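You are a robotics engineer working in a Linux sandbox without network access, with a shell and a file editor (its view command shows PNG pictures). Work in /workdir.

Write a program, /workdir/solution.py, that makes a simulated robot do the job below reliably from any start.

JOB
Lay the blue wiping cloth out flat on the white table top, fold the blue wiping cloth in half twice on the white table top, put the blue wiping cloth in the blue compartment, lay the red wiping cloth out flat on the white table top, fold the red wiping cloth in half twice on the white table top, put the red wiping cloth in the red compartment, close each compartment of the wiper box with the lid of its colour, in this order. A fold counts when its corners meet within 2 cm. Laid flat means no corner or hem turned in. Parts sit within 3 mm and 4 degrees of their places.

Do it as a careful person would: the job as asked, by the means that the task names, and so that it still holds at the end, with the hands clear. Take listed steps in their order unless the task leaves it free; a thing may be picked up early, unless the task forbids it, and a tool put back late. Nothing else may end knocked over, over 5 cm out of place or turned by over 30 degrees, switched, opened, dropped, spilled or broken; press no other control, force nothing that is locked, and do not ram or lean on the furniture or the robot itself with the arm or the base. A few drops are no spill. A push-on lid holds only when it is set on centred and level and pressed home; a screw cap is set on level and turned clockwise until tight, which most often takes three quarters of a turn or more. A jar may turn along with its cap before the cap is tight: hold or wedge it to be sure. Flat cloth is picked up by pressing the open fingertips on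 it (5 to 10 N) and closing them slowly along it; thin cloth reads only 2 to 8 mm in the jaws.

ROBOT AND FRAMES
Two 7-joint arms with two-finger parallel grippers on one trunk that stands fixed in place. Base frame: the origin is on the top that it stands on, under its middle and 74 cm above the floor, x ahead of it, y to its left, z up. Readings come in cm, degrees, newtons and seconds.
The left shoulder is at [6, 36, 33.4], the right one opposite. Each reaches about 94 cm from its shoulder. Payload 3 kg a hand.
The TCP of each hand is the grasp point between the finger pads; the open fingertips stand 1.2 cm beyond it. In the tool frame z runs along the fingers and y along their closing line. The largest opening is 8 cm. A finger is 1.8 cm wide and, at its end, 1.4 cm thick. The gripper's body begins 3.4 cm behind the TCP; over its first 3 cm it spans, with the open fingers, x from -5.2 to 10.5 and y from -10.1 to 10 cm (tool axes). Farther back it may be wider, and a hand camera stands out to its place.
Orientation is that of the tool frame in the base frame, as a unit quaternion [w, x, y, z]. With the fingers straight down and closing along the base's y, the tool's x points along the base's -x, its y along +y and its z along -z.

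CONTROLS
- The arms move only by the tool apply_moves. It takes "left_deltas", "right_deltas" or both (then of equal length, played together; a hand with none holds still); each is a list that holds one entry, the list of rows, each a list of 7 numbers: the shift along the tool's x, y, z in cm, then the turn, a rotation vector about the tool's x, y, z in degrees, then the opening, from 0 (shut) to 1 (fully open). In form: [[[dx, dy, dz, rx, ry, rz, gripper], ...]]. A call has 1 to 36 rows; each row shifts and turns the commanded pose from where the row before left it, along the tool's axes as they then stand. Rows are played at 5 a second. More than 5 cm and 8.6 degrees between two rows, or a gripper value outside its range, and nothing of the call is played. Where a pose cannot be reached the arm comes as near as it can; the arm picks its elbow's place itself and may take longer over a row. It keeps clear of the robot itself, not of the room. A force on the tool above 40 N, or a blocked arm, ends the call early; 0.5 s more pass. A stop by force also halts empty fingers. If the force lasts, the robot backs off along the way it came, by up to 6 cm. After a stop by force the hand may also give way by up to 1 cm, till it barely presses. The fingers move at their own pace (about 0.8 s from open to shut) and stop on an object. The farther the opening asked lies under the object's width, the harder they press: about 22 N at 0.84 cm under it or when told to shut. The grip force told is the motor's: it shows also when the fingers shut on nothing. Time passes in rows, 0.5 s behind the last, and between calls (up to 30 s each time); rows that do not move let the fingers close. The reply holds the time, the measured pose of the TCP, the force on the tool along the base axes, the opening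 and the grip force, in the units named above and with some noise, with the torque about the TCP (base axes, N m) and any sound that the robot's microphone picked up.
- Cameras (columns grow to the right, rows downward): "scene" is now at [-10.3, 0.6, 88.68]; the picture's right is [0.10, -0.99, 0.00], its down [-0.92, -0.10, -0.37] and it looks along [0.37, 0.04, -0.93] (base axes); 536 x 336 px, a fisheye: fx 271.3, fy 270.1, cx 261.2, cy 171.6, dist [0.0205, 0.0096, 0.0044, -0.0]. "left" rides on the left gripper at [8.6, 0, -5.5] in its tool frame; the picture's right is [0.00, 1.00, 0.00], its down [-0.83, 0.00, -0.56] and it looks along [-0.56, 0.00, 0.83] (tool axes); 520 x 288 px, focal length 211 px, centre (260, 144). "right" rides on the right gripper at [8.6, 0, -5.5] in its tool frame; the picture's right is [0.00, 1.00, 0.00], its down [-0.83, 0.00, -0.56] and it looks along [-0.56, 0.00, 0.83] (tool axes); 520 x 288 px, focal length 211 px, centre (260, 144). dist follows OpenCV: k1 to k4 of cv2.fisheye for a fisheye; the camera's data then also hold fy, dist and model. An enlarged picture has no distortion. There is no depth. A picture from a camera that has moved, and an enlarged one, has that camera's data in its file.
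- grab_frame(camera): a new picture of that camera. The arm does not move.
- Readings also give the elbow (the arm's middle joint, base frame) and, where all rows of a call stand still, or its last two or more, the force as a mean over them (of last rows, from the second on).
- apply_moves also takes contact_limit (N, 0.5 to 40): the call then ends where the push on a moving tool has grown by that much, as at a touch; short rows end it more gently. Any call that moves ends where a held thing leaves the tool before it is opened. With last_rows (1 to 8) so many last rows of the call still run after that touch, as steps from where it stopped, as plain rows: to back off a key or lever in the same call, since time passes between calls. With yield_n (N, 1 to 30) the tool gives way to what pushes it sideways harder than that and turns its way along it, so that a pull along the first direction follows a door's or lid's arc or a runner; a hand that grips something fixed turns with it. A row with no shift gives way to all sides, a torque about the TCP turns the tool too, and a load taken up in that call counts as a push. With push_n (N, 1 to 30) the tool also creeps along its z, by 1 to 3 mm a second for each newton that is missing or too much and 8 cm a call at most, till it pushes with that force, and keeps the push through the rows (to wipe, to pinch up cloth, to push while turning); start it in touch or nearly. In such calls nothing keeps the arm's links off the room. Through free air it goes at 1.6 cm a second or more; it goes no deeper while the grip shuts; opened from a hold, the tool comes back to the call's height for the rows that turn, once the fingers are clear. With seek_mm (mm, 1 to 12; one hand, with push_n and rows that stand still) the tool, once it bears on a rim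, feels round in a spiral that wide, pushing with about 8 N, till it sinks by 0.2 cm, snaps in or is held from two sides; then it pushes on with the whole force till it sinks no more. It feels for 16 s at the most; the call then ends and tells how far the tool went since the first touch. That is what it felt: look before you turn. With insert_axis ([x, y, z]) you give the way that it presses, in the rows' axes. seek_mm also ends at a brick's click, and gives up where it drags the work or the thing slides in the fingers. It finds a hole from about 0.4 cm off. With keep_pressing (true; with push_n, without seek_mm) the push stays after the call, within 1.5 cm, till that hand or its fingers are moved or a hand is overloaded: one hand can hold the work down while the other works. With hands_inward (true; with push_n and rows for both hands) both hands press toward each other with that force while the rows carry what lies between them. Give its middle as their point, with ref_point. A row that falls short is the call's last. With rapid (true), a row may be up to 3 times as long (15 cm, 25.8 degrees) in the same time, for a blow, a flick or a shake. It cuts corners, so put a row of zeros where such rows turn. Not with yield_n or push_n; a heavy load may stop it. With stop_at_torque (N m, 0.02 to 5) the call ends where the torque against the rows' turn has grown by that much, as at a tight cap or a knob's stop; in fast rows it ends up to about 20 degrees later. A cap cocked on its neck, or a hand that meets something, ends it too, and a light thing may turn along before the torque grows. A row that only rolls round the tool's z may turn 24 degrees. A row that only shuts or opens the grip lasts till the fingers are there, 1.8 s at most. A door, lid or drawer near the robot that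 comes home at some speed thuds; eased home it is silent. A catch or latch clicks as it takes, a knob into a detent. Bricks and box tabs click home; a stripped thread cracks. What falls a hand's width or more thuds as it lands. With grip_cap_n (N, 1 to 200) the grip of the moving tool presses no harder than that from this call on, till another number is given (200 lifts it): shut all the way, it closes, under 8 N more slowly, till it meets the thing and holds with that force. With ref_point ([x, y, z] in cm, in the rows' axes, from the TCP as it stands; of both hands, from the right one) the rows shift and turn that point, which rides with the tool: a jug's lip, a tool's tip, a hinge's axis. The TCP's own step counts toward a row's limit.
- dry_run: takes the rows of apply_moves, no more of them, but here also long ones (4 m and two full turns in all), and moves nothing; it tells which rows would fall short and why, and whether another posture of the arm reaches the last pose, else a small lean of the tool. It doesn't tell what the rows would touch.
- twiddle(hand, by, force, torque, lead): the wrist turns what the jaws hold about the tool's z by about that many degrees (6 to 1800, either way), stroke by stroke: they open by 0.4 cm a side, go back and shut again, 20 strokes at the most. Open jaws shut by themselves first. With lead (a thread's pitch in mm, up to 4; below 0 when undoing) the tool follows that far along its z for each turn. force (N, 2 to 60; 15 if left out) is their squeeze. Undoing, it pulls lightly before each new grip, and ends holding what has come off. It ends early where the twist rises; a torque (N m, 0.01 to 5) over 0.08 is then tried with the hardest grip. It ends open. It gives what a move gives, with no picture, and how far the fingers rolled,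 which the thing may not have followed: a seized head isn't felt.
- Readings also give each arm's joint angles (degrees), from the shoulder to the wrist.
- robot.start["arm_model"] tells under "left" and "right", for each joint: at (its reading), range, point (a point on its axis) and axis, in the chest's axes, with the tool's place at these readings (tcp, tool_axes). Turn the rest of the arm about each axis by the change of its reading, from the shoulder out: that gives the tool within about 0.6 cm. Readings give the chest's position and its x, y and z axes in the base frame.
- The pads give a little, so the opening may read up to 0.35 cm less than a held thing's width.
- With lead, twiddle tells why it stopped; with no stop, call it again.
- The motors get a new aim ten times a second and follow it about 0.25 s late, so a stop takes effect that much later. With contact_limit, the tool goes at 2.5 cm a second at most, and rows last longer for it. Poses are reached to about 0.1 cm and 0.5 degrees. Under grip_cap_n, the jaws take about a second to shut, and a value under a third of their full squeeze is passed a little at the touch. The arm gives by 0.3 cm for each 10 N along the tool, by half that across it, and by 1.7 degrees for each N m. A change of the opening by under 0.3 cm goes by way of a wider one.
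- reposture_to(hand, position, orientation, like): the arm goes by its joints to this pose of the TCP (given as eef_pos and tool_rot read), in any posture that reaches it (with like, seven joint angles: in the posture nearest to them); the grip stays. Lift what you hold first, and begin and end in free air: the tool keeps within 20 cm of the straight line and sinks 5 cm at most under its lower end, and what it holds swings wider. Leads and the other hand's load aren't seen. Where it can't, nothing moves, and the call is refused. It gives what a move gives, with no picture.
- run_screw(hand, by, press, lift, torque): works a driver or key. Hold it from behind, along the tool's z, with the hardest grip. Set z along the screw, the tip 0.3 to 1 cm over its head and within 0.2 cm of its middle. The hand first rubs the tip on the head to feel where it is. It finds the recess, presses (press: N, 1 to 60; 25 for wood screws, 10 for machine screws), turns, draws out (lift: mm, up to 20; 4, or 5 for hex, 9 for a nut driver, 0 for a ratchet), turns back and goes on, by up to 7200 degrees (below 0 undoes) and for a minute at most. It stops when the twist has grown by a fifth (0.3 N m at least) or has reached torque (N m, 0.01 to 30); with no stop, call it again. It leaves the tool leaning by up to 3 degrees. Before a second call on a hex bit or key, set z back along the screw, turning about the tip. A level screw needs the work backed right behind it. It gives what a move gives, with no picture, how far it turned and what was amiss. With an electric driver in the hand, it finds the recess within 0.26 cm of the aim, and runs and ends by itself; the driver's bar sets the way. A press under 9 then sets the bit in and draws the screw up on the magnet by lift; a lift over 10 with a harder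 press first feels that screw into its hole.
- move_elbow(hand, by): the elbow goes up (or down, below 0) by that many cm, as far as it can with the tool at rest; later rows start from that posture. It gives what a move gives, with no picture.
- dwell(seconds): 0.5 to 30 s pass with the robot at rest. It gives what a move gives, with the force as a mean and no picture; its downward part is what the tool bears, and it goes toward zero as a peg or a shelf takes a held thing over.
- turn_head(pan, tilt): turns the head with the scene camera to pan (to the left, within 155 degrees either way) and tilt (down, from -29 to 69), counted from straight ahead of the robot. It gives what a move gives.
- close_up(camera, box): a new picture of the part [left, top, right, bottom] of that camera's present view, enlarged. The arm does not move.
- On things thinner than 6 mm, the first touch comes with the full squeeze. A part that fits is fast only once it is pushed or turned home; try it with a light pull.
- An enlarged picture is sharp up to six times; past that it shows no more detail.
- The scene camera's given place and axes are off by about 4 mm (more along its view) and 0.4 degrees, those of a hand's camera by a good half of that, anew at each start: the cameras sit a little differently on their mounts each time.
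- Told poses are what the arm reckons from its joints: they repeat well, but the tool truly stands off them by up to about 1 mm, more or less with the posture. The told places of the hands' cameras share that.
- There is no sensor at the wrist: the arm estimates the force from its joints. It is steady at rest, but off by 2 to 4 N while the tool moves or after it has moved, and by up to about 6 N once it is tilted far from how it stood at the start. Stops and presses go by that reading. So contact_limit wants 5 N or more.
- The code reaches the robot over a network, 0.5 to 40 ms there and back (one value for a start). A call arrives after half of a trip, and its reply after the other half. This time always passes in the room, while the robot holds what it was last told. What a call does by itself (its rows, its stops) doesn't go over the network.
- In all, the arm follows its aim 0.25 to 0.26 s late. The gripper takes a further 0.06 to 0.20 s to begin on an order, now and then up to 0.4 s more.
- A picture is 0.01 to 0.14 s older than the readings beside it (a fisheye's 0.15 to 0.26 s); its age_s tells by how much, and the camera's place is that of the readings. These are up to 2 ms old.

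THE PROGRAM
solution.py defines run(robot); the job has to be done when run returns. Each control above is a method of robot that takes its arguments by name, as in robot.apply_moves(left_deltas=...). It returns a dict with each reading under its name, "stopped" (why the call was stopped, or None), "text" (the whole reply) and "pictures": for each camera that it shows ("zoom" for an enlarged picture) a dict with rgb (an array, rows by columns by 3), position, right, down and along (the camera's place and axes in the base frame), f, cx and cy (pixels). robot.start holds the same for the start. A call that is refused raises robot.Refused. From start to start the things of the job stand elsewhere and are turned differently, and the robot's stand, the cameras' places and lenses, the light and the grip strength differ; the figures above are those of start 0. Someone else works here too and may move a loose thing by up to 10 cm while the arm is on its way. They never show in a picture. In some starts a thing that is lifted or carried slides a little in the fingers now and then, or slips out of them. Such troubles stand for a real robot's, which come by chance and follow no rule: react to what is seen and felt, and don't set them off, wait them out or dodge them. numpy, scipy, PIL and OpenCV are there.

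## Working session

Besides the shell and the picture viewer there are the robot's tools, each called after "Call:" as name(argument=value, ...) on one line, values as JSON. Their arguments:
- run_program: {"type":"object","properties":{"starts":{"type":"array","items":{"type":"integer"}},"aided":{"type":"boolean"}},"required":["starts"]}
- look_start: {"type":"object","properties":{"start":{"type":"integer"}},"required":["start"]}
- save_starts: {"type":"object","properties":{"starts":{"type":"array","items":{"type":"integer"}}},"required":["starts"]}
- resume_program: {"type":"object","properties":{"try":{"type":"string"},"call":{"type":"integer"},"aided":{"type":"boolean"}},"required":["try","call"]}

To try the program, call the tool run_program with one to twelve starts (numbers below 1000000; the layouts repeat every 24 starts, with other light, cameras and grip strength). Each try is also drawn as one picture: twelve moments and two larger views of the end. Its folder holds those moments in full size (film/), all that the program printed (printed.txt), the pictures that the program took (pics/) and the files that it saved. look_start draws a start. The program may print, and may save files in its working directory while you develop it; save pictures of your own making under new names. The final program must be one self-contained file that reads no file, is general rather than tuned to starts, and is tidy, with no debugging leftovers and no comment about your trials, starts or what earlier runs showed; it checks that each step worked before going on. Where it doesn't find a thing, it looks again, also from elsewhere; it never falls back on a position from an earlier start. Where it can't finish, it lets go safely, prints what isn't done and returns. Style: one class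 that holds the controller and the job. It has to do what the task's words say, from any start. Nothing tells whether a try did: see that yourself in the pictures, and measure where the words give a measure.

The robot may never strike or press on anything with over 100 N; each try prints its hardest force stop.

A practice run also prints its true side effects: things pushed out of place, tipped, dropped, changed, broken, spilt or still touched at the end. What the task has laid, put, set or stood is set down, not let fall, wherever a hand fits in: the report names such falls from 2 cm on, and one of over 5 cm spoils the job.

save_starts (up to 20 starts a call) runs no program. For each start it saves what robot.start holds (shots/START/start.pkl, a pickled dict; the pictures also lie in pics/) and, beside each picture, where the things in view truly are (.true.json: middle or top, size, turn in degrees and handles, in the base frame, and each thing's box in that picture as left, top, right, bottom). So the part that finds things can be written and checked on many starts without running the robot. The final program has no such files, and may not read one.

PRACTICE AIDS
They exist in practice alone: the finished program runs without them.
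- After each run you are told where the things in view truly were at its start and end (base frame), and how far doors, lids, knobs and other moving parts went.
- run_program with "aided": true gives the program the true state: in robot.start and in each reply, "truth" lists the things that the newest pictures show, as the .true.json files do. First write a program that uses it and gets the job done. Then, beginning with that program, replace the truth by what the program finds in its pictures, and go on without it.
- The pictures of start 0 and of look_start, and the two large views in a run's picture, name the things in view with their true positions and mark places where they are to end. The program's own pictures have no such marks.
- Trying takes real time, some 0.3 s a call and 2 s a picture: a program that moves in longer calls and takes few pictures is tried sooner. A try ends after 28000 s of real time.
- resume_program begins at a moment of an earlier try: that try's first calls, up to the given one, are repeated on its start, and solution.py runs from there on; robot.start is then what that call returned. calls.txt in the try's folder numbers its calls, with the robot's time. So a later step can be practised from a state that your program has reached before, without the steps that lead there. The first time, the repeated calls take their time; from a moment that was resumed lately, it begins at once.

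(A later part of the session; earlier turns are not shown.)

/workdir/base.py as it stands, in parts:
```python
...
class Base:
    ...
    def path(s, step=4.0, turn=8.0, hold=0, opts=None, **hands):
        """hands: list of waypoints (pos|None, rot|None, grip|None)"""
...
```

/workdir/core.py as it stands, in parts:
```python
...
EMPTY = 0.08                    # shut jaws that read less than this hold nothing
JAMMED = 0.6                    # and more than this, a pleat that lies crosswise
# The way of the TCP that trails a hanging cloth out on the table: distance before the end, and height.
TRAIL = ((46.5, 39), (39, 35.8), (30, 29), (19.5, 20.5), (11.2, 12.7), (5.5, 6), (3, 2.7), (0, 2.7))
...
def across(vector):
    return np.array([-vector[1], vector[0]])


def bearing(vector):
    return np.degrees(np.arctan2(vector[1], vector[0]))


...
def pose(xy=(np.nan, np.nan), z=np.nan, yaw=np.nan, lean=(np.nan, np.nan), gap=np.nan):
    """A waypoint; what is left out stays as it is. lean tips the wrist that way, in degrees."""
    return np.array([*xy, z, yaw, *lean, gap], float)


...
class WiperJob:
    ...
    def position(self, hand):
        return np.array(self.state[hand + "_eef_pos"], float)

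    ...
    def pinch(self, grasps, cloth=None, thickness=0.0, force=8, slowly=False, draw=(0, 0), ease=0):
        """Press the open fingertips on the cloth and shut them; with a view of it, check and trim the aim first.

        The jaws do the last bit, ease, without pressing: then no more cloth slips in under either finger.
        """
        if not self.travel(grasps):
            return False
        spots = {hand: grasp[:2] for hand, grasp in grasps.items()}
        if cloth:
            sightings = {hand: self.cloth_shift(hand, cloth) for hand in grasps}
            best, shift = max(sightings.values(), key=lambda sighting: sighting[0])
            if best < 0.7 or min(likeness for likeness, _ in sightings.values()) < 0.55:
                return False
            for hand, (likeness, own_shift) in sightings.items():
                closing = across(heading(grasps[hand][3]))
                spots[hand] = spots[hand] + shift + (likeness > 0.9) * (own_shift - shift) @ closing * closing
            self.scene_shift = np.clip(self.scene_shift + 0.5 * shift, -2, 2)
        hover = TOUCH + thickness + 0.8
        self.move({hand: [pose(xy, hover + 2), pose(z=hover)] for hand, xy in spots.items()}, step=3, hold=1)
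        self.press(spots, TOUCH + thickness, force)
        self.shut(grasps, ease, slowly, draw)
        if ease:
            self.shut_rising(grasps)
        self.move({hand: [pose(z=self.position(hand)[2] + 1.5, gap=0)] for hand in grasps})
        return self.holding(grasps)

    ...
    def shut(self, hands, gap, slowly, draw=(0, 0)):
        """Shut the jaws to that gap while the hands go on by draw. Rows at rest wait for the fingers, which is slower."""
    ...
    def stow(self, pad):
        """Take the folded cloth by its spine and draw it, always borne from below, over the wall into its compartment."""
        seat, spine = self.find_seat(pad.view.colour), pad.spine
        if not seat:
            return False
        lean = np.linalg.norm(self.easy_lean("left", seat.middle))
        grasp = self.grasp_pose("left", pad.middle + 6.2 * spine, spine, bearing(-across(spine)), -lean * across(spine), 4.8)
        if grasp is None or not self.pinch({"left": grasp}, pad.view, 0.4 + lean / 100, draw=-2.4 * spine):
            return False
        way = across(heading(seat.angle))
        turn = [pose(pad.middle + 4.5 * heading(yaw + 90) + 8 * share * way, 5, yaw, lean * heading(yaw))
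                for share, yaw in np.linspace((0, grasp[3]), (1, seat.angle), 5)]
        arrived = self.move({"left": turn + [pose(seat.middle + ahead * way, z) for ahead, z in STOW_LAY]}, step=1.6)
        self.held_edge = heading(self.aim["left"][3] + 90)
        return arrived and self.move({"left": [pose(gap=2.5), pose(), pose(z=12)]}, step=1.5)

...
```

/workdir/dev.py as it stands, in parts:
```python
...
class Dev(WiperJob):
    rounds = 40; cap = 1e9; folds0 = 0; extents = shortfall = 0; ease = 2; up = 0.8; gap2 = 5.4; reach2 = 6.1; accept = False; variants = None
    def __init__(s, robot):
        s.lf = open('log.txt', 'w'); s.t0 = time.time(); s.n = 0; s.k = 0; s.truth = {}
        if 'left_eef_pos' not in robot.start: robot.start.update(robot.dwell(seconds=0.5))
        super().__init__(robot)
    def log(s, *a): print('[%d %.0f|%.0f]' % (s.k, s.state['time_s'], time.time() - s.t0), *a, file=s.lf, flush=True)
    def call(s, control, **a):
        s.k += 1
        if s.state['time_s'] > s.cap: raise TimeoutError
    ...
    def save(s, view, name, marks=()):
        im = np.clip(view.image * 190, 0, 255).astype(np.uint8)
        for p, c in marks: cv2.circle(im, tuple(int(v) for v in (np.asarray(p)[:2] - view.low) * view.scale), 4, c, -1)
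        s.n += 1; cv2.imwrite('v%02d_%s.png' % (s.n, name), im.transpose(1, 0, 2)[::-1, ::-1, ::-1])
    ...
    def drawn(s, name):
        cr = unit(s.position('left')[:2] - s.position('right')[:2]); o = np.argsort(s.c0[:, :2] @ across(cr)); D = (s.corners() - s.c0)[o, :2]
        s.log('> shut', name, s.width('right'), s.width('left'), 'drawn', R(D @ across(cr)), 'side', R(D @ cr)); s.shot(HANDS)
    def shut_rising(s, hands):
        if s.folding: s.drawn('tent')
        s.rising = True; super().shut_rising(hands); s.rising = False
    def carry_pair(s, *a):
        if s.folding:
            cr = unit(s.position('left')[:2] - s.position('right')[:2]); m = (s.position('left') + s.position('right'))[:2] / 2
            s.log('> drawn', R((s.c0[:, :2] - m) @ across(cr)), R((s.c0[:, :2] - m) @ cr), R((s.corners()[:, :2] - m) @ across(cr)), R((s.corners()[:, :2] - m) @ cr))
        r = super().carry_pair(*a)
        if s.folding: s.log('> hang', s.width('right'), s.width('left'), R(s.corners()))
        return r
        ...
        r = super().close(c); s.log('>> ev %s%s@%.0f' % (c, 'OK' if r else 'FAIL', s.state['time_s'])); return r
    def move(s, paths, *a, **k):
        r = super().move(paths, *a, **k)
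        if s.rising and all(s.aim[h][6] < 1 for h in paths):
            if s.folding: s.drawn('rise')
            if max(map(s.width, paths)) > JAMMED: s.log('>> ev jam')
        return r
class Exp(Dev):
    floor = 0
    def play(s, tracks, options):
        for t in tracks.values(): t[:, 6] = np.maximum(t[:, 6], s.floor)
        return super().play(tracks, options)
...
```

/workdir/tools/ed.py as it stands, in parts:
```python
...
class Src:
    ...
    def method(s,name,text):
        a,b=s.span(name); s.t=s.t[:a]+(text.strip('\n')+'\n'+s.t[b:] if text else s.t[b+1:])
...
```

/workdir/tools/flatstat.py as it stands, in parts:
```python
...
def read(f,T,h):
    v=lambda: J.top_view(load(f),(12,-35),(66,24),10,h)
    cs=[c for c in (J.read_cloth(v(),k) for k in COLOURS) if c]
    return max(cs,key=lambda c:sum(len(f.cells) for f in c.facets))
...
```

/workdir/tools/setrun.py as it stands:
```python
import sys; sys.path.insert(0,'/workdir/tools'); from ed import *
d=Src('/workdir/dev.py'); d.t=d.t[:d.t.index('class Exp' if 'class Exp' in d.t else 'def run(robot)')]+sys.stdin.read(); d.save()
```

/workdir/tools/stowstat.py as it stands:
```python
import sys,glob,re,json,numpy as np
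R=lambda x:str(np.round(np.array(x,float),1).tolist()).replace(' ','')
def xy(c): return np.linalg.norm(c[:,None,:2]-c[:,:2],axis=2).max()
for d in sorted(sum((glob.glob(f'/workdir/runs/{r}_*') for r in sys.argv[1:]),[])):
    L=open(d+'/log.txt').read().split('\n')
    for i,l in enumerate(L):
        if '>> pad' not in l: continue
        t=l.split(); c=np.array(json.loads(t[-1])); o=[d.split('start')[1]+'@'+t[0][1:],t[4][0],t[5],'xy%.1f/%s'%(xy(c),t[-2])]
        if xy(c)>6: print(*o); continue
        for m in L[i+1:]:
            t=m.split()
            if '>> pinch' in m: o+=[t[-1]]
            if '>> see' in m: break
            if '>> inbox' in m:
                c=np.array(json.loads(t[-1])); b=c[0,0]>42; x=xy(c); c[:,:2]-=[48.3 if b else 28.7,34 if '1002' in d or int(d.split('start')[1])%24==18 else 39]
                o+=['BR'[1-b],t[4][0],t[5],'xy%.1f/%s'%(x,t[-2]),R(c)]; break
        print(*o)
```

Call:
resume_program(try="040_start3", call=97, aided=true)

```text
start 3: the program ran to its end; ended at 232 s after 21 calls; force stops 0; side effects: wiper blue is still touched; picture: runs/054_start3/film.png
truly, at the start (base frame, cm): blue wiping cloth middle [48.5, -15.3, 1.8], its own corners [[47.1, -16.9, 0.1], [41.3, -9.3, 3.0], [44.9, -18.1, 5.2], [58.4, -21.1, 0.1]], 25% lying open; white table top top [19.5, 11.0, 0.0], turned 90.0 degrees; blue compartment top [48.3, 39.0, 0.4], turned 90.0 degrees; red wiping cloth middle [22.5, -16.7, 1.5], its own corners [[23.2, -27.4, 0.1], [26.2, -18.1, 0.1], [31.3, -6.5, 0.1], [14.7, -11.4, 0.1]], 32% lying open; red compartment top [28.7, 39.0, 0.4], turned 90.0 degrees; blue lid middle [14.7, 65.6, 1.8], turned 129.0 degrees; red lid middle [48.7, 61.6, 1.8], turned 94.0 degrees
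truly, at the end (base frame, cm): blue wiping cloth middle [46.2, -4.0, 9.1], its own corners [[47.0, 2.7, 1.7], [48.1, 3.0, 2.3], [46.0, 3.1, 2.8], [45.7, 2.2, 2.0]], 7% lying open; white table top top [19.5, 11.0, 0.0], turned 90.0 degrees; blue compartment top [48.3, 39.0, 0.4], turned 90.0 degrees; red wiping cloth middle [47.6, -47.1, 2.2], its own corners [[45.8, -52.2, 0.1], [52.6, -44.9, 0.1], [56.3, -51.2, 0.5], [48.3, -45.9, 0.2]], 19% lying open; red compartment top [28.7, 39.0, 0.4], turned 90.0 degrees; blue lid middle [14.7, 65.6, 1.8], turned 129.0 degrees; red lid middle [48.7, 61.6, 1.8], turned 94.0 degrees; wiper box middle [38.5, 39.0, 2.5], turned 90.0 degrees
```

```bash
cd /workdir; for r in 053 054; do grep -E '> (shut|in|STOP)' runs/${r}_start3/log.txt | cut -c1-170; done
```

```text
[9 219|29] > shut 2/None 1.98 2.01 drawn [1.6,1.6,-1.8,-1.9] side [-0.1,-0.1,0.4,0.4]
[12 220|37] > shut 1.0/0.6 1.14 0.99 drawn [1.6,1.6,-1.6,-1.7] side [-0.0,-0.0,-0.3,-0.4]
[15 222|44] > shut 0.6/0.7 0.96 0.66 drawn [1.6,1.6,-1.5,-1.7] side [-0.0,-0.0,-0.4,-0.5]
[18 224|51] > shut 0.28/0.7 0.96 0.51 drawn [1.6,1.6,-1.5,-1.7] side [-0.0,-0.0,-0.4,-0.5]
[21 227|65] >> in 0.93 0.51 [0.4,-0.2,-0.1,-0.2] y [1.3,1.0,0.1,0.1]
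[9 223|54] > shut 2/None 2.01 1.92 drawn [1.8,1.7,-1.9,-2.0] side [0.2,0.2,0.6,0.5]
[12 225|63] > shut 1.0/0.6 1.17 1.05 drawn [1.6,1.6,-2.3,-2.8] side [-0.0,-0.1,0.5,1.0]
[15 227|69] > shut 0.6/0.7 0.96 0.6 drawn [2.0,1.9,-2.2,-3.0] side [0.3,0.2,0.4,1.0]
[18 228|76] > shut 0.28/0.7 0.96 0.48 drawn [2.0,2.0,-2.2,-2.9] side [0.3,0.3,0.5,1.0]
[21 232|90] >> in 0.96 0.45 [0.5,0.0,1.2,0.4] y [1.0,0.7,1.1,0.2]
```

View /workdir/runs/053_start3/shots.png

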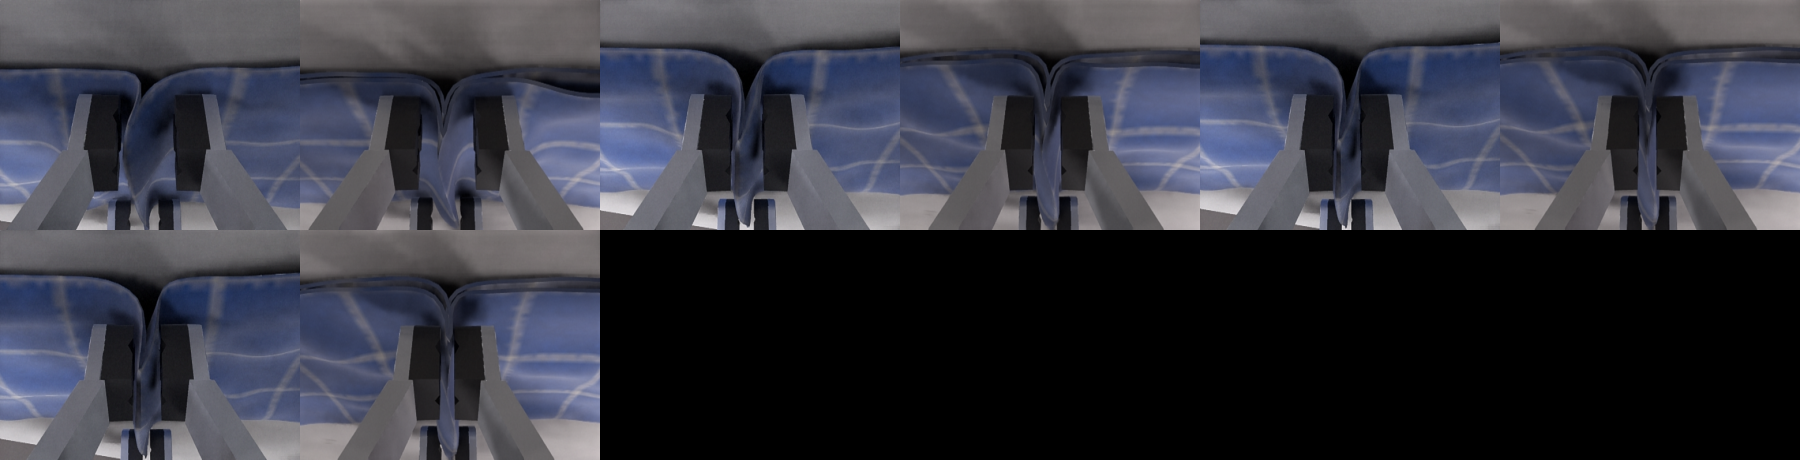

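```bash
cd /workdir && sed "s/PARAMS/dict(floor=0,steps=[(3.2,None),(3.2,.25),(1.4,.25),(0,.25)])/" tools/exp_g.py | python3 tools/setrun.py
```

```text
(no output)
```

Call:
resume_program(try="040_start3", call=97, aided=true)

```text
start 3: the program ran to its end; ended at 227 s after 21 calls; force stops 0; side effects: wiper blue is still touched; picture: runs/055_start3/film.png
truly, at the start (base frame, cm): blue wiping cloth middle [48.5, -15.3, 1.8], its own corners [[47.1, -16.9, 0.1], [41.3, -9.3, 3.0], [44.9, -18.1, 5.2], [58.4, -21.1, 0.1]], 25% lying open; white table top top [19.5, 11.0, 0.0], turned 90.0 degrees; blue compartment top [48.3, 39.0, 0.4], turned 90.0 degrees; red wiping cloth middle [22.5, -16.7, 1.5], its own corners [[23.2, -27.4, 0.1], [26.2, -18.1, 0.1], [31.3, -6.5, 0.1], [14.7, -11.4, 0.1]], 32% lying open; red compartment top [28.7, 39.0, 0.4], turned 90.0 degrees; blue lid middle [14.7, 65.6, 1.8], turned 129.0 degrees; red lid middle [48.7, 61.6, 1.8], turned 94.0 degrees
truly, at the end (base frame, cm): blue wiping cloth middle [46.0, -3.9, 8.6], its own corners [[46.8, 2.9, 1.5], [48.1, 3.2, 2.1], [44.9, 2.9, 1.8], [45.7, 2.9, 2.0]], 8% lying open; white table top top [19.5, 11.0, 0.0], turned 90.0 degrees; blue compartment top [48.3, 39.0, 0.4], turned 90.0 degrees; red wiping cloth middle [47.6, -47.1, 2.2], its own corners [[45.8, -52.2, 0.1], [52.6, -44.9, 0.1], [56.3, -51.2, 0.5], [48.3, -45.9, 0.2]], 19% lying open; red compartment top [28.7, 39.0, 0.4], turned 90.0 degrees; blue lid middle [14.7, 65.6, 1.8], turned 129.0 degrees; red lid middle [48.7, 61.6, 1.8], turned 94.0 degrees; wiper box middle [38.5, 39.0, 2.5], turned 90.0 degrees
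```

Call:
resume_program(try="040_start3", call=97, aided=true)

```text
start 3: the program ran to its end; ended at 226 s after 21 calls; force stops 0; side effects: wiper blue is still touched; picture: runs/056_start3/film.png
truly, at the start (base frame, cm): blue wiping cloth middle [48.5, -15.3, 1.8], its own corners [[47.1, -16.9, 0.1], [41.3, -9.3, 3.0], [44.9, -18.1, 5.2], [58.4, -21.1, 0.1]], 25% lying open; white table top top [19.5, 11.0, 0.0], turned 90.0 degrees; blue compartment top [48.3, 39.0, 0.4], turned 90.0 degrees; red wiping cloth middle [22.5, -16.7, 1.5], its own corners [[23.2, -27.4, 0.1], [26.2, -18.1, 0.1], [31.3, -6.5, 0.1], [14.7, -11.4, 0.1]], 32% lying open; red compartment top [28.7, 39.0, 0.4], turned 90.0 degrees; blue lid middle [14.7, 65.6, 1.8], turned 129.0 degrees; red lid middle [48.7, 61.6, 1.8], turned 94.0 degrees
truly, at the end (base frame, cm): blue wiping cloth middle [46.0, -3.8, 8.7], its own corners [[46.6, 3.0, 1.5], [48.2, 3.4, 2.5], [44.3, 3.3, 2.2], [45.9, 2.6, 2.0]], 8% lying open; white table top top [19.5, 11.0, 0.0], turned 90.0 degrees; blue compartment top [48.3, 39.0, 0.4], turned 90.0 degrees; red wiping cloth middle [47.6, -47.1, 2.2], its own corners [[45.8, -52.2, 0.1], [52.6, -44.9, 0.1], [56.3, -51.2, 0.5], [48.3, -45.9, 0.2]], 19% lying open; red compartment top [28.7, 39.0, 0.4], turned 90.0 degrees; blue lid middle [14.7, 65.6, 1.8], turned 129.0 degrees; red lid middle [48.7, 61.6, 1.8], turned 94.0 degrees; wiper box middle [38.5, 39.0, 2.5], turned 90.0 degrees
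```

```bash
cd /workdir; for r in 055 056; do grep -E '> (shut|in|STOP)' runs/${r}_start3/log.txt | cut -c1-170; done
```

```text
[9 218|33] > shut 3.2/None 3.15 3.15 drawn [1.1,1.0,-1.3,-1.4] side [-0.0,-0.1,0.5,0.4]
[12 220|40] > shut 3.2/0.25 3.15 3.18 drawn [1.1,1.0,-1.2,-1.3] side [-0.0,-0.1,0.4,0.3]
[15 221|46] > shut 1.4/0.25 1.44 1.38 drawn [1.1,1.0,-1.2,-1.3] side [-0.0,-0.1,0.4,0.3]
[18 223|55] > shut 0/0.25 0.36 0.36 drawn [1.5,1.4,-1.5,-1.7] side [0.1,0.0,0.5,0.6]
[21 227|74] >> in 0.36 0.36 [0.3,-0.1,0.1,0.4] y [1.2,0.9,0.9,0.9]
[9 217|28] > shut 3.2/None 3.15 3.15 drawn [1.0,1.0,-1.3,-1.4] side [-0.1,-0.1,0.5,0.4]
[12 218|33] > shut 3.2/0.25 3.18 3.15 drawn [1.1,1.0,-1.3,-1.3] side [0.0,-0.1,0.4,0.4]
[15 220|40] > shut 1.4/0.25 1.38 1.35 drawn [1.1,1.0,-1.1,-1.2] side [0.0,-0.1,0.4,0.3]
[18 222|50] > shut 0/0.25 0.33 0.24 drawn [1.9,1.9,-1.3,-1.8] side [0.6,0.4,0.3,0.7]
[21 226|69] >> in 0.33 0.24 [0.7,-0.2,0.4,0.3] y [1.5,1.1,1.4,0.7]
```

View /workdir/runs/055_start3/shots.png

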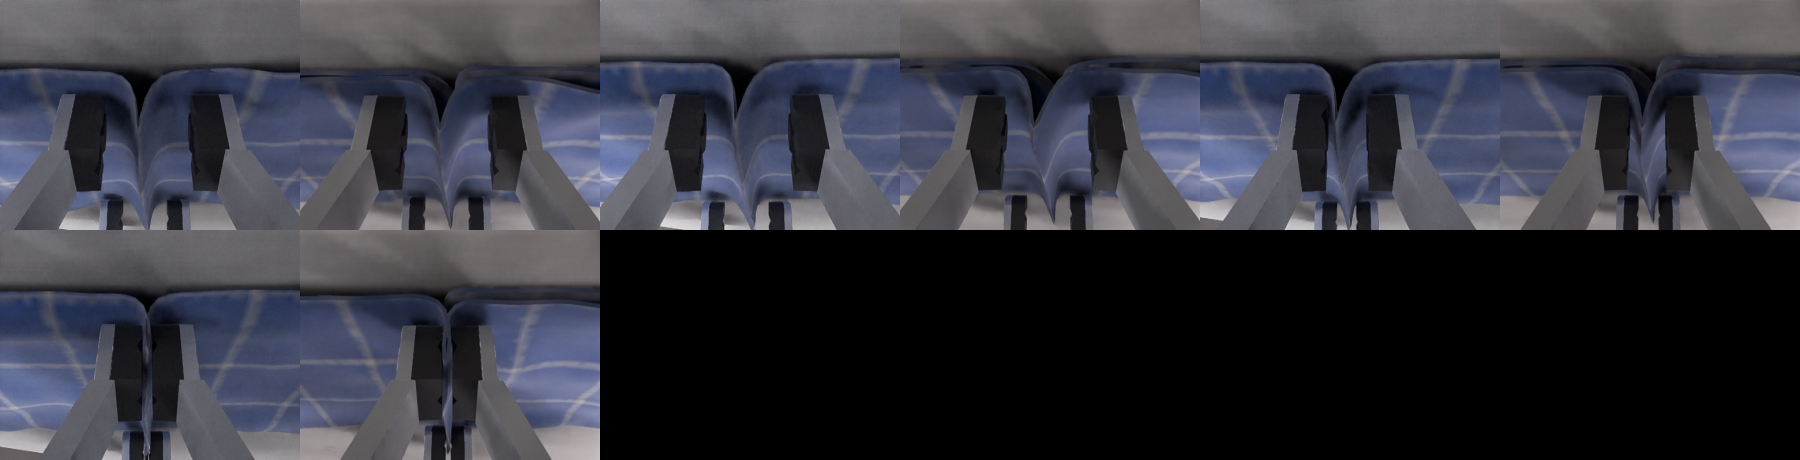

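```bash
cd /workdir && python3 - <<'EOF'
import sys; sys.path.insert(0,'tools'); from ed import *
s=Src()
s.rep('''            self.shut_rising(grasps)
''','''            self.move({hand: [pose(z=self.position(hand)[2] + self.up)] for hand in grasps})
            self.move({hand: [pose(z=self.aim[hand][2] + 0.03, gap=0)] for hand in grasps}, step=0.13, hold=1)
''')
s.method('shut_rising','')
s.rep("JAMMED = 0.6                    # and more than this, a pleat that lies crosswise\n","")
s.rep("The jaws do the last bit, ease, without pressing: then no more cloth slips in under either finger.","From a gap of ease on they no longer press: a taller pleat would lean over and jam crosswise between them.")
s.rep("pad.middle + 6.2 * spine, spine, bearing(-across(spine)), -lean * across(spine), 4.8)","pad.middle + self.bite * spine, spine, bearing(-across(spine)), 2 * spine - lean * across(spine), 4.8)")
s.save()
d=Src('/workdir/dev.py')
d.rep("up = 0.8;","up = 0.25; bite = 6.2; bites = None;")
d.rep("ease = 2;","ease = 3.2;")
a=d.t.index("    def shut_rising"); b=d.t.index("    def carry_pair(s, *a):")
d.t=d.t[:a]+'''    def shut(s, hands, gap, *a):
        super().shut(hands, gap, *a)
        if s.folding and gap: s.drawn('tent')
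    def stow(s, pad):
        if s.bites: s.bite = np.random.default_rng().choice(s.bites)
        s.log('> bite', s.bite); return super().stow(pad)
'''+d.t[b:]
a=d.t.index("    def move(s, paths"); b=d.t.index("class Exp")
d.t=d.t[:a]+d.t[b:]
d.save()
t=open('tools/stowstat.py').read().replace("if '>> pinch' in m:","if '>> pinch' in m or '> bite' in m:"); open('tools/stowstat.py','w').write(t)
EOF
python3 tools/setrun.py <<'EOF'
def run(robot):
    s = Dev(robot); s.cap = 680; s.accept = True; s.variants = [(5.4, 3.2, 0.25), (5.4, 3.45, 0.18)]; s.bites = (6.2, 7.0)
    try: s.run()
    except TimeoutError: pass
EOF
grep -h '>> lid' runs/051_start1019/log.txt | cut -c1-150
```

```text
[240 477|1562] >> lid [23.29,62.13,168.74,0.96] blue lid [23.4,62.2,1.8] yaw -101.0 tilt 0 wiper box [38.5,39.0,2.5] yaw 90.0 tilt 0
[244 483|1568] >> lid [23.28,62.12,168.79,0.95] blue lid [23.4,62.2,1.8] yaw -101.0 tilt 0 wiper box [38.5,39.0,2.5] yaw 90.0 tilt 0
[248 488|1575] >> lid [23.37,61.97,-11.18,1.01] blue lid [23.3,62.0,1.8] yaw -101.0 tilt 0 wiper box [38.5,39.0,2.5] yaw 90.0 tilt 0
[251 494|1588] >> lid [48.37,38.9,-0.25,7.28] blue lid [48.4,38.9,8.1] yaw -90.0 tilt 0 wiper box [38.5,39.0,2.5] yaw 90.0 tilt 0
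[255 501|1599] >> lid [48.2,38.87,179.71,5.27] blue lid [48.2,38.9,6.1] yaw -90.0 tilt 0 wiper box [38.5,39.0,2.5] yaw 90.0 tilt 0
[259 505|1605] >> lid [47.54,61.91,89.47,0.92] red lid [47.6,62.0,1.8] yaw 0.0 tilt 0 wiper box [38.5,39.0,2.5] yaw 90.0 tilt 0
[263 510|1611] >> lid [47.55,61.92,89.47,0.9] red lid [47.6,62.0,1.8] yaw 0.0 tilt 0 wiper box [38.5,39.0,2.5] yaw 90.0 tilt 0
[267 518|1621] >> lid [47.51,62.0,89.57,0.99] red lid [47.6,62.0,1.8] yaw 0.0 tilt 0 wiper box [38.5,39.0,2.5] yaw 90.0 tilt 0
[270 523|1632] >> lid [28.79,38.88,0.11,7.38] red lid [28.7,38.9,8.2] yaw -90.0 tilt 0 wiper box [38.5,39.0,2.5] yaw 90.0 tilt 0
[274 530|1642] >> lid [28.58,38.91,179.93,5.24] red lid [28.6,39.0,6.1] yaw -90.0 tilt 0 wiper box [38.5,39.0,2.5] yaw 90.0 tilt 0
[276 532|1644] >> lid [48.18,38.91,179.69,5.24] blue lid [48.2,38.9,6.1] yaw -90.0 tilt 0 wiper box [38.5,39.0,2.5] yaw 90.0 tilt 0
```

Call:
run_program(starts=[2400,2403,2407,2409,2412,2416,2417,2419,2420,2421,2422,2423], aided=true)

```text
start 2400: the program ran to its end; ended at 682 s after 326 calls; force stops 0; side effects: wiper red is still touched; picture: runs/057_start2400/film.png
truly, at the start (base frame, cm): blue wiping cloth middle [46.9, -17.3, 1.9], its own corners [[46.6, -18.4, 0.1], [41.3, -10.5, 3.7], [46.6, -20.6, 1.6], [55.2, -24.3, 0.1]], 28% lying open; white table top top [19.5, 11.0, 0.0], turned 90.0 degrees; blue compartment top [48.3, 39.0, 0.4], turned 90.0 degrees; red wiping cloth middle [22.7, -24.1, 1.6], its own corners [[20.0, -35.4, 0.1], [25.0, -26.3, 0.1], [32.9, -14.7, 0.9], [12.3, -24.8, 0.1]], 31% lying open; red compartment top [28.7, 39.0, 0.4], turned 90.0 degrees; blue lid middle [23.8, 61.9, 1.8], turned -89.0 degrees; red lid middle [47.0, 64.1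, 1.8], turned 88.0 degrees
truly, at the end (base frame, cm): blue wiping cloth middle [48.2, 37.9, 0.9], its own corners [[53.7, 30.1, 3.1], [54.8, 30.0, 1.4], [55.7, 33.5, 0.8], [54.5, 31.1, 1.2]], 27% lying open; white table top top [19.5, 11.0, 0.0], turned 90.0 degrees; blue compartment top [48.3, 39.0, 0.4], turned 90.0 degrees; red wiping cloth middle [51.1, -4.3, 0.5], its own corners [[57.9, 2.6, 0.6], [58.4, 2.4, 0.2], [57.9, 2.6, 0.1], [56.2, 3.1, 0.1]], 24% lying open; red compartment top [28.7, 39.0, 0.4], turned 90.0 degrees; red lid middle [47.0, 64.1, 1.8], turned 88.0 degrees; wiper box middle [38.5, 39.0, 2.5], turned 90.0 degrees

start 2403: the program ran to its end; ended at 681 s after 314 calls; force stops 0; side effects: wiper red is still touched; picture: runs/057_start2403/film.png
truly, at the start (base frame, cm): blue wiping cloth middle [48.5, -15.3, 1.8], its own corners [[47.1, -16.9, 0.1], [41.3, -9.3, 3.0], [44.9, -18.1, 5.2], [58.4, -21.1, 0.1]], 25% lying open; white table top top [19.5, 11.0, 0.0], turned 90.0 degrees; blue compartment top [48.3, 39.0, 0.4], turned 90.0 degrees; red wiping cloth middle [22.5, -16.7, 1.5], its own corners [[23.2, -27.4, 0.1], [26.2, -18.1, 0.1], [31.3, -6.5, 0.1], [14.7, -11.4, 0.1]], 32% lying open; red compartment top [28.7, 39.0, 0.4], turned 90.0 degrees; blue lid middle [14.7, 65.6, 1.8], turned 129.0 degrees; red lid middle [48.7, 61.6, 1.8], turned 94.0 degrees
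truly, at the end (base frame, cm): white table top top [19.5, 11.0, 0.0], turned 90.0 degrees; red wiping cloth middle [41.8, -1.2, 0.4], its own corners [[57.0, -7.0, 0.2], [36.6, 13.9, 0.2], [36.2, 14.2, 0.1], [56.9, -7.0, 0.1]], 50% lying open; blue lid middle [14.7, 65.6, 1.8], turned 129.0 degrees; red lid middle [48.7, 61.6, 1.8], turned 94.0 degrees; wiper box middle [38.5, 39.0, 2.5], turned 90.0 degrees

start 2407: the program ran to its end; ended at 680 s after 335 calls; force stops 3, the hardest at 40 N; side effects: wiper blue is still touched; picture: runs/057_start2407/film.png
truly, at the start (base frame, cm): blue wiping cloth middle [48.4, -18.8, 1.7], its own corners [[48.5, -18.3, 0.1], [43.3, -11.8, 2.5], [46.1, -21.9, 3.9], [55.1, -26.7, 0.1]], 23% lying open; white table top top [19.5, 11.0, 0.0], turned 90.0 degrees; blue compartment top [48.3, 39.0, 0.4], turned 90.0 degrees; red wiping cloth middle [25.3, -14.1, 1.6], its own corners [[24.1, -23.6, 0.1], [27.6, -15.6, 0.1], [33.2, -4.1, 1.4], [15.5, -16.0, 0.3]], 24% lying open; red compartment top [28.7, 39.0, 0.4], turned 90.0 degrees; blue lid middle [17.5, 63.5, 1.8], turned -13.0 degrees; red lid middle [49.3, 62.2, 1.8], turned 87.0 degrees
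truly, at the end (base frame, cm): blue wiping cloth middle [66.3, 0.3, 16.9], its own corners [[66.2, 12.6, 2.0], [70.3, 7.5, 29.4], [68.4, -13.6, 29.4], [63.6, -13.4, 3.3]], 12% lying open; white table top top [19.5, 11.0, 0.0], turned 90.0 degrees; blue compartment top [48.3, 39.0, 0.4], turned 90.0 degrees; red wiping cloth middle [45.9, -45.3, 2.1], its own corners [[44.2, -51.2, 0.1], [44.1, -48.5, 0.1], [49.3, -38.3, 0.5], [47.3, -43.5, 0.1]], 17% lying open; red compartment top [28.7, 39.0, 0.4], turned 90.0 degrees; blue lid middle [17.5, 63.5, 1.8], turned -13.0 degrees; red lid middle [49.3, 62.2, 1.8], turned 87.0 degrees

start 2409: the program ran to its end; ended at 681 s after 339 calls; force stops 6, the hardest at 40 N; side effects: none; picture: runs/057_start2409/film.png
truly, at the start (base frame, cm): blue wiping cloth middle [50.2, -26.1, 1.7], its own corners [[49.1, -26.0, 0.1], [43.7, -20.5, 2.9], [46.5, -29.9, 2.8], [58.8, -31.2, 0.1]], 26% lying open; white table top top [19.5, 11.0, 0.0], turned 90.0 degrees; blue compartment top [48.3, 39.0, 0.4], turned 90.0 degrees; red wiping cloth middle [21.7, -18.7, 1.4], its own corners [[21.9, -28.8, 0.1], [24.4, -20.3, 0.1], [27.8, -5.5, 0.1], [11.5, -22.4, 0.1]], 33% lying open; red compartment top [28.7, 39.0, 0.4], turned 90.0 degrees; blue lid middle [18.3, 61.2, 1.8], turned 174.0 degrees; red lid middle [42.7, 61.8, 1.8], turned 80.0 degrees
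truly, at the end (base frame, cm): white table top top [19.5, 11.0, 0.0], turned 90.0 degrees; red wiping cloth middle [29.1, 39.1, 0.9], its own corners [[36.8, 32.8, 0.5], [35.5, 33.0, 1.2], [36.3, 31.8, 1.2], [36.2, 32.0, 1.0]], 26% lying open; blue lid middle [48.2, 39.0, 6.1], turned 90.0 degrees; red lid middle [28.7, 39.0, 6.1], turned 90.0 degrees; wiper box middle [38.5, 39.0, 2.5], turned 90.0 degrees

start 2412: the program ran to its end; ended at 601 s after 301 calls; force stops 0; side effects: none; picture: runs/057_start2412/film.png
truly, at the start (base frame, cm): blue wiping cloth middle [49.9, -23.0, 2.0], its own corners [[47.9, -23.5, 0.1], [48.6, -11.1, 0.1], [47.4, -26.8, 3.6], [58.3, -29.5, 0.1]], 25% lying open; white table top top [19.5, 11.0, 0.0], turned 90.0 degrees; blue compartment top [48.3, 39.0, 0.4], turned 90.0 degrees; red wiping cloth middle [21.9, -19.0, 1.4], its own corners [[25.6, -29.7, 0.1], [24.2, -20.0, 0.1], [24.7, -5.1, 0.1], [11.4, -25.3, 0.1]], 34% lying open; red compartment top [28.7, 39.0, 0.4], turned 90.0 degrees; blue lid middle [17.4, 62.9, 1.8], turned 95.0 degrees; red lid middle [45.9, 62.6, 1.8], turned -177.0 degrees
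truly, at the end (base frame, cm): white table top top [19.5, 11.0, 0.0], turned 90.0 degrees; red wiping cloth middle [28.4, 37.6, 1.1], its own corners [[30.7, 29.9, 3.9], [35.5, 31.3, 0.5], [36.7, 31.7, 0.7], [31.2, 30.1, 4.2]], 28% lying open; blue lid middle [48.3, 39.0, 6.1], turned 90.0 degrees; red lid middle [28.8, 39.0, 6.1], turned 90.0 degrees; wiper box middle [38.5, 39.0, 2.5], turned 90.0 degrees

start 2416: the program ran to its end; ended at 682 s after 331 calls; force stops 5, the hardest at 40 N; side effects: none; picture: runs/057_start2416/film.png
truly, at the start (base frame, cm): blue wiping cloth middle [48.5, -25.9, 1.8], its own corners [[47.6, -27.8, 0.1], [44.1, -15.1, 0.1], [46.3, -31.5, 1.8], [55.8, -33.2, 0.1]], 26% lying open; white table top top [19.5, 11.0, 0.0], turned 90.0 degrees; blue compartment top [48.3, 39.0, 0.4], turned 90.0 degrees; red wiping cloth middle [25.9, -16.7, 1.5], its own corners [[24.9, -26.0, 0.1], [28.0, -18.2, 0.1], [34.8, -6.1, 0.8], [15.2, -19.2, 0.1]], 31% lying open; red compartment top [28.7, 39.0, 0.4], turned 90.0 degrees; blue lid middle [18.9, 64.5, 1.8], turned 89.0 degrees; red lid middle [43.0, 61.5, 1.8], turned 85.0 degrees
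truly, at the end (base frame, cm): white table top top [19.5, 11.0, 0.0], turned 90.0 degrees; red wiping cloth middle [26.8, 39.2, 1.1], its own corners [[31.7, 30.3, 1.1], [31.8, 30.5, 0.9], [32.6, 31.4, 0.5], [31.7, 31.9, 2.0]], 25% lying open; red compartment top [28.7, 39.0, 0.4], turned 90.0 degrees; blue lid middle [48.2, 39.0, 6.1], turned 90.0 degrees; red lid middle [43.0, 61.5, 1.8], turned 85.0 degrees; wiper box middle [38.5, 39.0, 2.5], turned 90.0 degrees

start 2417: the program ran to its end; ended at 682 s after 338 calls; force stops 7, the hardest at 40 N; side effects: none; picture: runs/057_start2417/film.png
truly, at the start (base frame, cm): blue wiping cloth middle [46.6, -15.6, 1.8], its own corners [[46.0, -15.1, 0.1], [43.8, -6.3, 4.0], [46.2, -19.2, 0.4], [55.6, -21.7, 0.1]], 25% lying open; white table top top [19.5, 11.0, 0.0], turned 90.0 degrees; blue compartment top [48.3, 39.0, 0.4], turned 90.0 degrees; red wiping cloth middle [18.0, -19.9, 1.4], its own corners [[19.1, -30.2, 0.1], [22.0, -21.3, 0.1], [24.2, -7.1, 0.1], [5.4, -20.5, 0.1]], 35% lying open; red compartment top [28.7, 39.0, 0.4], turned 90.0 degrees; blue lid middle [25.1, 63.9, 1.8], turned 89.0 degrees; red lid middle [48.6, 61.1, 1.8], turned 90.0 degrees; wiper box middle [38.5, 39.0, 2.5], turned 90.0 degrees
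truly, at the end (base frame, cm): blue wiping cloth middle [47.6, 37.4, 1.0], its own corners [[55.2, 31.2, 1.2], [50.3, 30.5, 4.5], [51.0, 29.9, 4.0], [55.6, 32.0, 1.1]], 27% lying open; white table top top [19.5, 11.0, 0.0], turned 90.0 degrees; blue compartment top [48.3, 39.0, 0.4], turned 90.0 degrees; red wiping cloth middle [53.3, -3.5, 0.5], its own corners [[65.0, -1.5, -0.2], [62.1, -1.6, 0.1], [59.0, 3.7, 0.1], [59.1, 5.8, 0.8]], 33% lying open; red compartment top [28.7, 39.0, 0.4], turned 90.0 degrees; blue lid middle [25.1, 63.9, 1.8], turned 89.0 degrees; red lid middle [48.6, 61.1, 1.8], turned 90.0 degrees; wiper box middle [38.5, 39.0, 2.5], turned 90.0 degrees

start 2419: the program ran to its end; ended at 680 s after 314 calls; force stops 2, the hardest at 40 N; side effects: wiper red is still touched; picture: runs/057_start2419/film.png
truly, at the start (base frame, cm): blue wiping cloth middle [48.2, -29.1, 1.9], its own corners [[46.6, -31.8, 0.1], [41.9, -24.1, 3.0], [44.2, -33.9, 3.4], [55.3, -35.4, 0.1]], 22% lying open; white table top top [19.5, 11.0, 0.0], turned 90.0 degrees; blue compartment top [48.3, 39.0, 0.4], turned 90.0 degrees; red wiping cloth middle [23.2, -23.4, 1.4], its own corners [[20.8, -34.8, 0.1], [25.2, -25.7, 0.1], [33.1, -14.4, 0.1], [11.6, -23.1, 0.1]], 33% lying open; red compartment top [28.7, 39.0, 0.4], turned 90.0 degrees; blue lid middle [18.1, 62.4, 1.8], turned 21.0 degrees; red lid middle [45.5, 63.0, 1.8], turned 95.0 degrees
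truly, at the end (base frame, cm): blue wiping cloth middle [47.8, 37.4, 1.1], its own corners [[55.9, 31.6, 0.6], [55.6, 31.7, 0.5], [51.6, 29.9, 3.7], [50.3, 30.1, 4.7]], 27% lying open; white table top top [19.5, 11.0, 0.0], turned 90.0 degrees; blue compartment top [48.3, 39.0, 0.4], turned 90.0 degrees; red wiping cloth middle [45.2, -19.5, 1.3], its own corners [[47.9, -25.2, 2.3], [46.6, -15.5, 0.6], [44.4, -2.1, 0.3], [49.7, -15.4, 0.8]], 26% lying open; red compartment top [28.7, 39.0, 0.4], turned 90.0 degrees; red lid middle [45.5, 63.0, 1.8], turned 95.0 degrees; wiper box middle [38.5, 39.0, 2.5], turned 90.0 degrees

start 2420: the program ran to its end; ended at 682 s after 338 calls; force stops 1, the hardest at 40 N; side effects: wiper red is still touched; picture: runs/057_start2420/film.png
truly, at the start (base frame, cm): blue wiping cloth middle [48.6, -24.5, 1.9], its own corners [[46.3, -26.5, 0.1], [47.1, -14.0, 0.1], [46.5, -29.6, 3.6], [55.9, -31.4, 0.1]], 24% lying open; white table top top [19.5, 11.0, 0.0], turned 90.0 degrees; blue compartment top [48.3, 39.0, 0.4], turned 90.0 degrees; red wiping cloth middle [21.6, -19.4, 1.5], its own corners [[20.7, -28.6, 0.1], [24.6, -20.9, 0.1], [30.0, -7.3, 1.7], [10.3, -22.0, 0.2]], 31% lying open; red compartment top [28.7, 39.0, 0.4], turned 90.0 degrees; blue lid middle [22.6, 61.0, 1.8], turned 98.0 degrees; red lid middle [46.4, 63.3, 1.8], turned 90.0 degrees
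truly, at the end (base frame, cm): blue wiping cloth middle [48.6, 39.4, 0.8], its own corners [[55.6, 32.7, 0.5], [54.8, 31.9, 1.4], [55.1, 31.9, 1.2], [55.0, 31.9, 0.5]], 26% lying open; white table top top [19.5, 11.0, 0.0], turned 90.0 degrees; blue compartment top [48.3, 39.0, 0.4], turned 90.0 degrees; red wiping cloth middle [40.9, -1.9, 0.3], its own corners [[35.6, 12.4, 1.2], [35.9, 12.5, 0.1], [55.6, -6.7, 0.1], [55.2, -6.5, 0.3]], 48% lying open; red compartment top [28.7, 39.0, 0.4], turned 90.0 degrees; red lid middle [46.4, 63.3, 1.8], turned 90.0 degrees; wiper box middle [38.5, 39.0, 2.5], turned 90.0 degrees

start 2421: the program ran to its end; ended at 683 s after 326 calls; force stops 3, the hardest at 40 N; side effects: wiper red is still touched; picture: runs/057_start2421/film.png
truly, at the start (base frame, cm): blue wiping cloth middle [48.2, -20.1, 1.7], its own corners [[45.9, -23.1, 0.1], [44.4, -8.0, 0.1], [43.6, -23.4, 4.8], [56.4, -27.0, 0.1]], 28% lying open; white table top top [19.5, 11.0, 0.0], turned 90.0 degrees; blue compartment top [48.3, 39.0, 0.4], turned 90.0 degrees; red wiping cloth middle [26.5, -19.0, 1.6], its own corners [[25.1, -28.3, 0.1], [28.5, -20.7, 0.1], [35.6, -11.6, 1.8], [16.8, -21.3, 0.4]], 25% lying open; red compartment top [28.7, 39.0, 0.4], turned 90.0 degrees; blue lid middle [18.7, 60.3, 1.8], turned -177.0 degrees; red lid middle [47.9, 62.3, 1.8], turned 180.0 degrees
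truly, at the end (base frame, cm): blue wiping cloth middle [47.6, 38.6, 0.9], its own corners [[50.1, 29.9, 2.8], [52.8, 30.3, 0.5], [55.5, 33.4, 1.7], [53.5, 30.6, 1.4]], 29% lying open; white table top top [19.5, 11.0, 0.0], turned 90.0 degrees; blue compartment top [48.3, 39.0, 0.4], turned 90.0 degrees; red wiping cloth middle [46.9, -13.3, 1.1], its own corners [[44.3, -29.1, 1.1], [45.8, -14.3, 0.1], [55.3, 2.0, 0.1], [36.6, -10.3, 0.1]], 40% lying open; red compartment top [28.7, 39.0, 0.4], turned 90.0 degrees; red lid middle [47.9, 62.3, 1.8], turned 180.0 degrees; wiper box middle [38.5, 39.0, 2.5], turned 90.0 degrees

start 2422: the program ran to its end; ended at 681 s after 319 calls; force stops 0; side effects: wiper blue is still touched; picture: runs/057_start2422/film.png
truly, at the start (base frame, cm): blue wiping cloth middle [48.5, -16.1, 2.2], its own corners [[46.5, -19.5, 0.1], [43.4, -10.6, 2.3], [47.2, -21.1, 3.5], [54.1, -25.8, 0.1]], 22% lying open; white table top top [19.5, 11.0, 0.0], turned 90.0 degrees; blue compartment top [48.3, 39.0, 0.4], turned 90.0 degrees; red wiping cloth middle [24.7, -24.1, 1.8], its own corners [[22.0, -35.3, 0.1], [23.8, -24.5, 0.1], [33.3, -12.6, 0.1], [13.7, -22.8, 0.2]], 33% lying open; red compartment top [28.7, 39.0, 0.4], turned 90.0 degrees; blue lid middle [17.0, 62.0, 1.8], turned -8.0 degrees; red lid middle [42.8, 62.0, 1.8], turned 96.0 degrees
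truly, at the end (base frame, cm): blue wiping cloth middle [42.7, -1.5, 0.2], its own corners [[57.6, -7.1, 1.2], [57.7, -7.1, 0.8], [37.2, 13.6, 0.1], [37.1, 13.8, 0.6]], 51% lying open; white table top top [19.5, 11.0, 0.0], turned 90.0 degrees; blue compartment top [48.3, 39.0, 0.4], turned 90.0 degrees; red wiping cloth middle [47.1, -46.3, 2.2], its own corners [[50.5, -52.4, 0.1], [46.6, -42.9, 0.1], [55.6, -49.1, 0.1], [44.8, -46.0, 0.9]], 22% lying open; red compartment top [28.7, 39.0, 0.4], turned 90.0 degrees; red lid middle [42.8, 62.0, 1.8], turned 96.0 degrees; wiper box middle [38.5, 39.0, 2.5], turned 90.0 degrees

start 2423: the program ran to its end; ended at 680 s after 326 calls; force stops 2, the hardest at 40 N; side effects: none; picture: runs/057_start2423/film.png
truly, at the start (base frame, cm): blue wiping cloth middle [49.4, -27.0, 1.6], its own corners [[48.4, -27.1, 0.1], [41.2, -21.5, 2.7], [49.2, -30.9, 1.8], [59.8, -29.7, 0.1]], 28% lying open; white table top top [19.5, 11.0, 0.0], turned 90.0 degrees; blue compartment top [48.3, 39.0, 0.4], turned 90.0 degrees; red wiping cloth middle [21.3, -19.3, 1.4], its own corners [[23.8, -28.1, 0.1], [25.4, -20.0, 0.1], [26.5, -5.7, 0.7], [11.5, -17.9, 0.1]], 35% lying open; red compartment top [28.7, 39.0, 0.4], turned 90.0 degrees; blue lid middle [22.3, 62.6, 1.8], turned -103.0 degrees; red lid middle [45.5, 61.1, 1.8], turned 93.0 degrees
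truly, at the end (base frame, cm): white table top top [19.5, 11.0, 0.0], turned 90.0 degrees; red wiping cloth middle [28.3, 38.5, 1.0], its own corners [[35.1, 30.0, 0.8], [35.5, 30.5, 0.5], [36.8, 35.8, 0.5], [33.1, 31.1, 0.9]], 28% lying open; red compartment top [28.7, 39.0, 0.4], turned 90.0 degrees; blue lid middle [48.4, 39.0, 6.1], turned -90.0 degrees; red lid middle [45.5, 61.1, 1.8], turned 93.0 degrees; wiper box middle [38.5, 39.0, 2.5], turned 90.0 degrees
```

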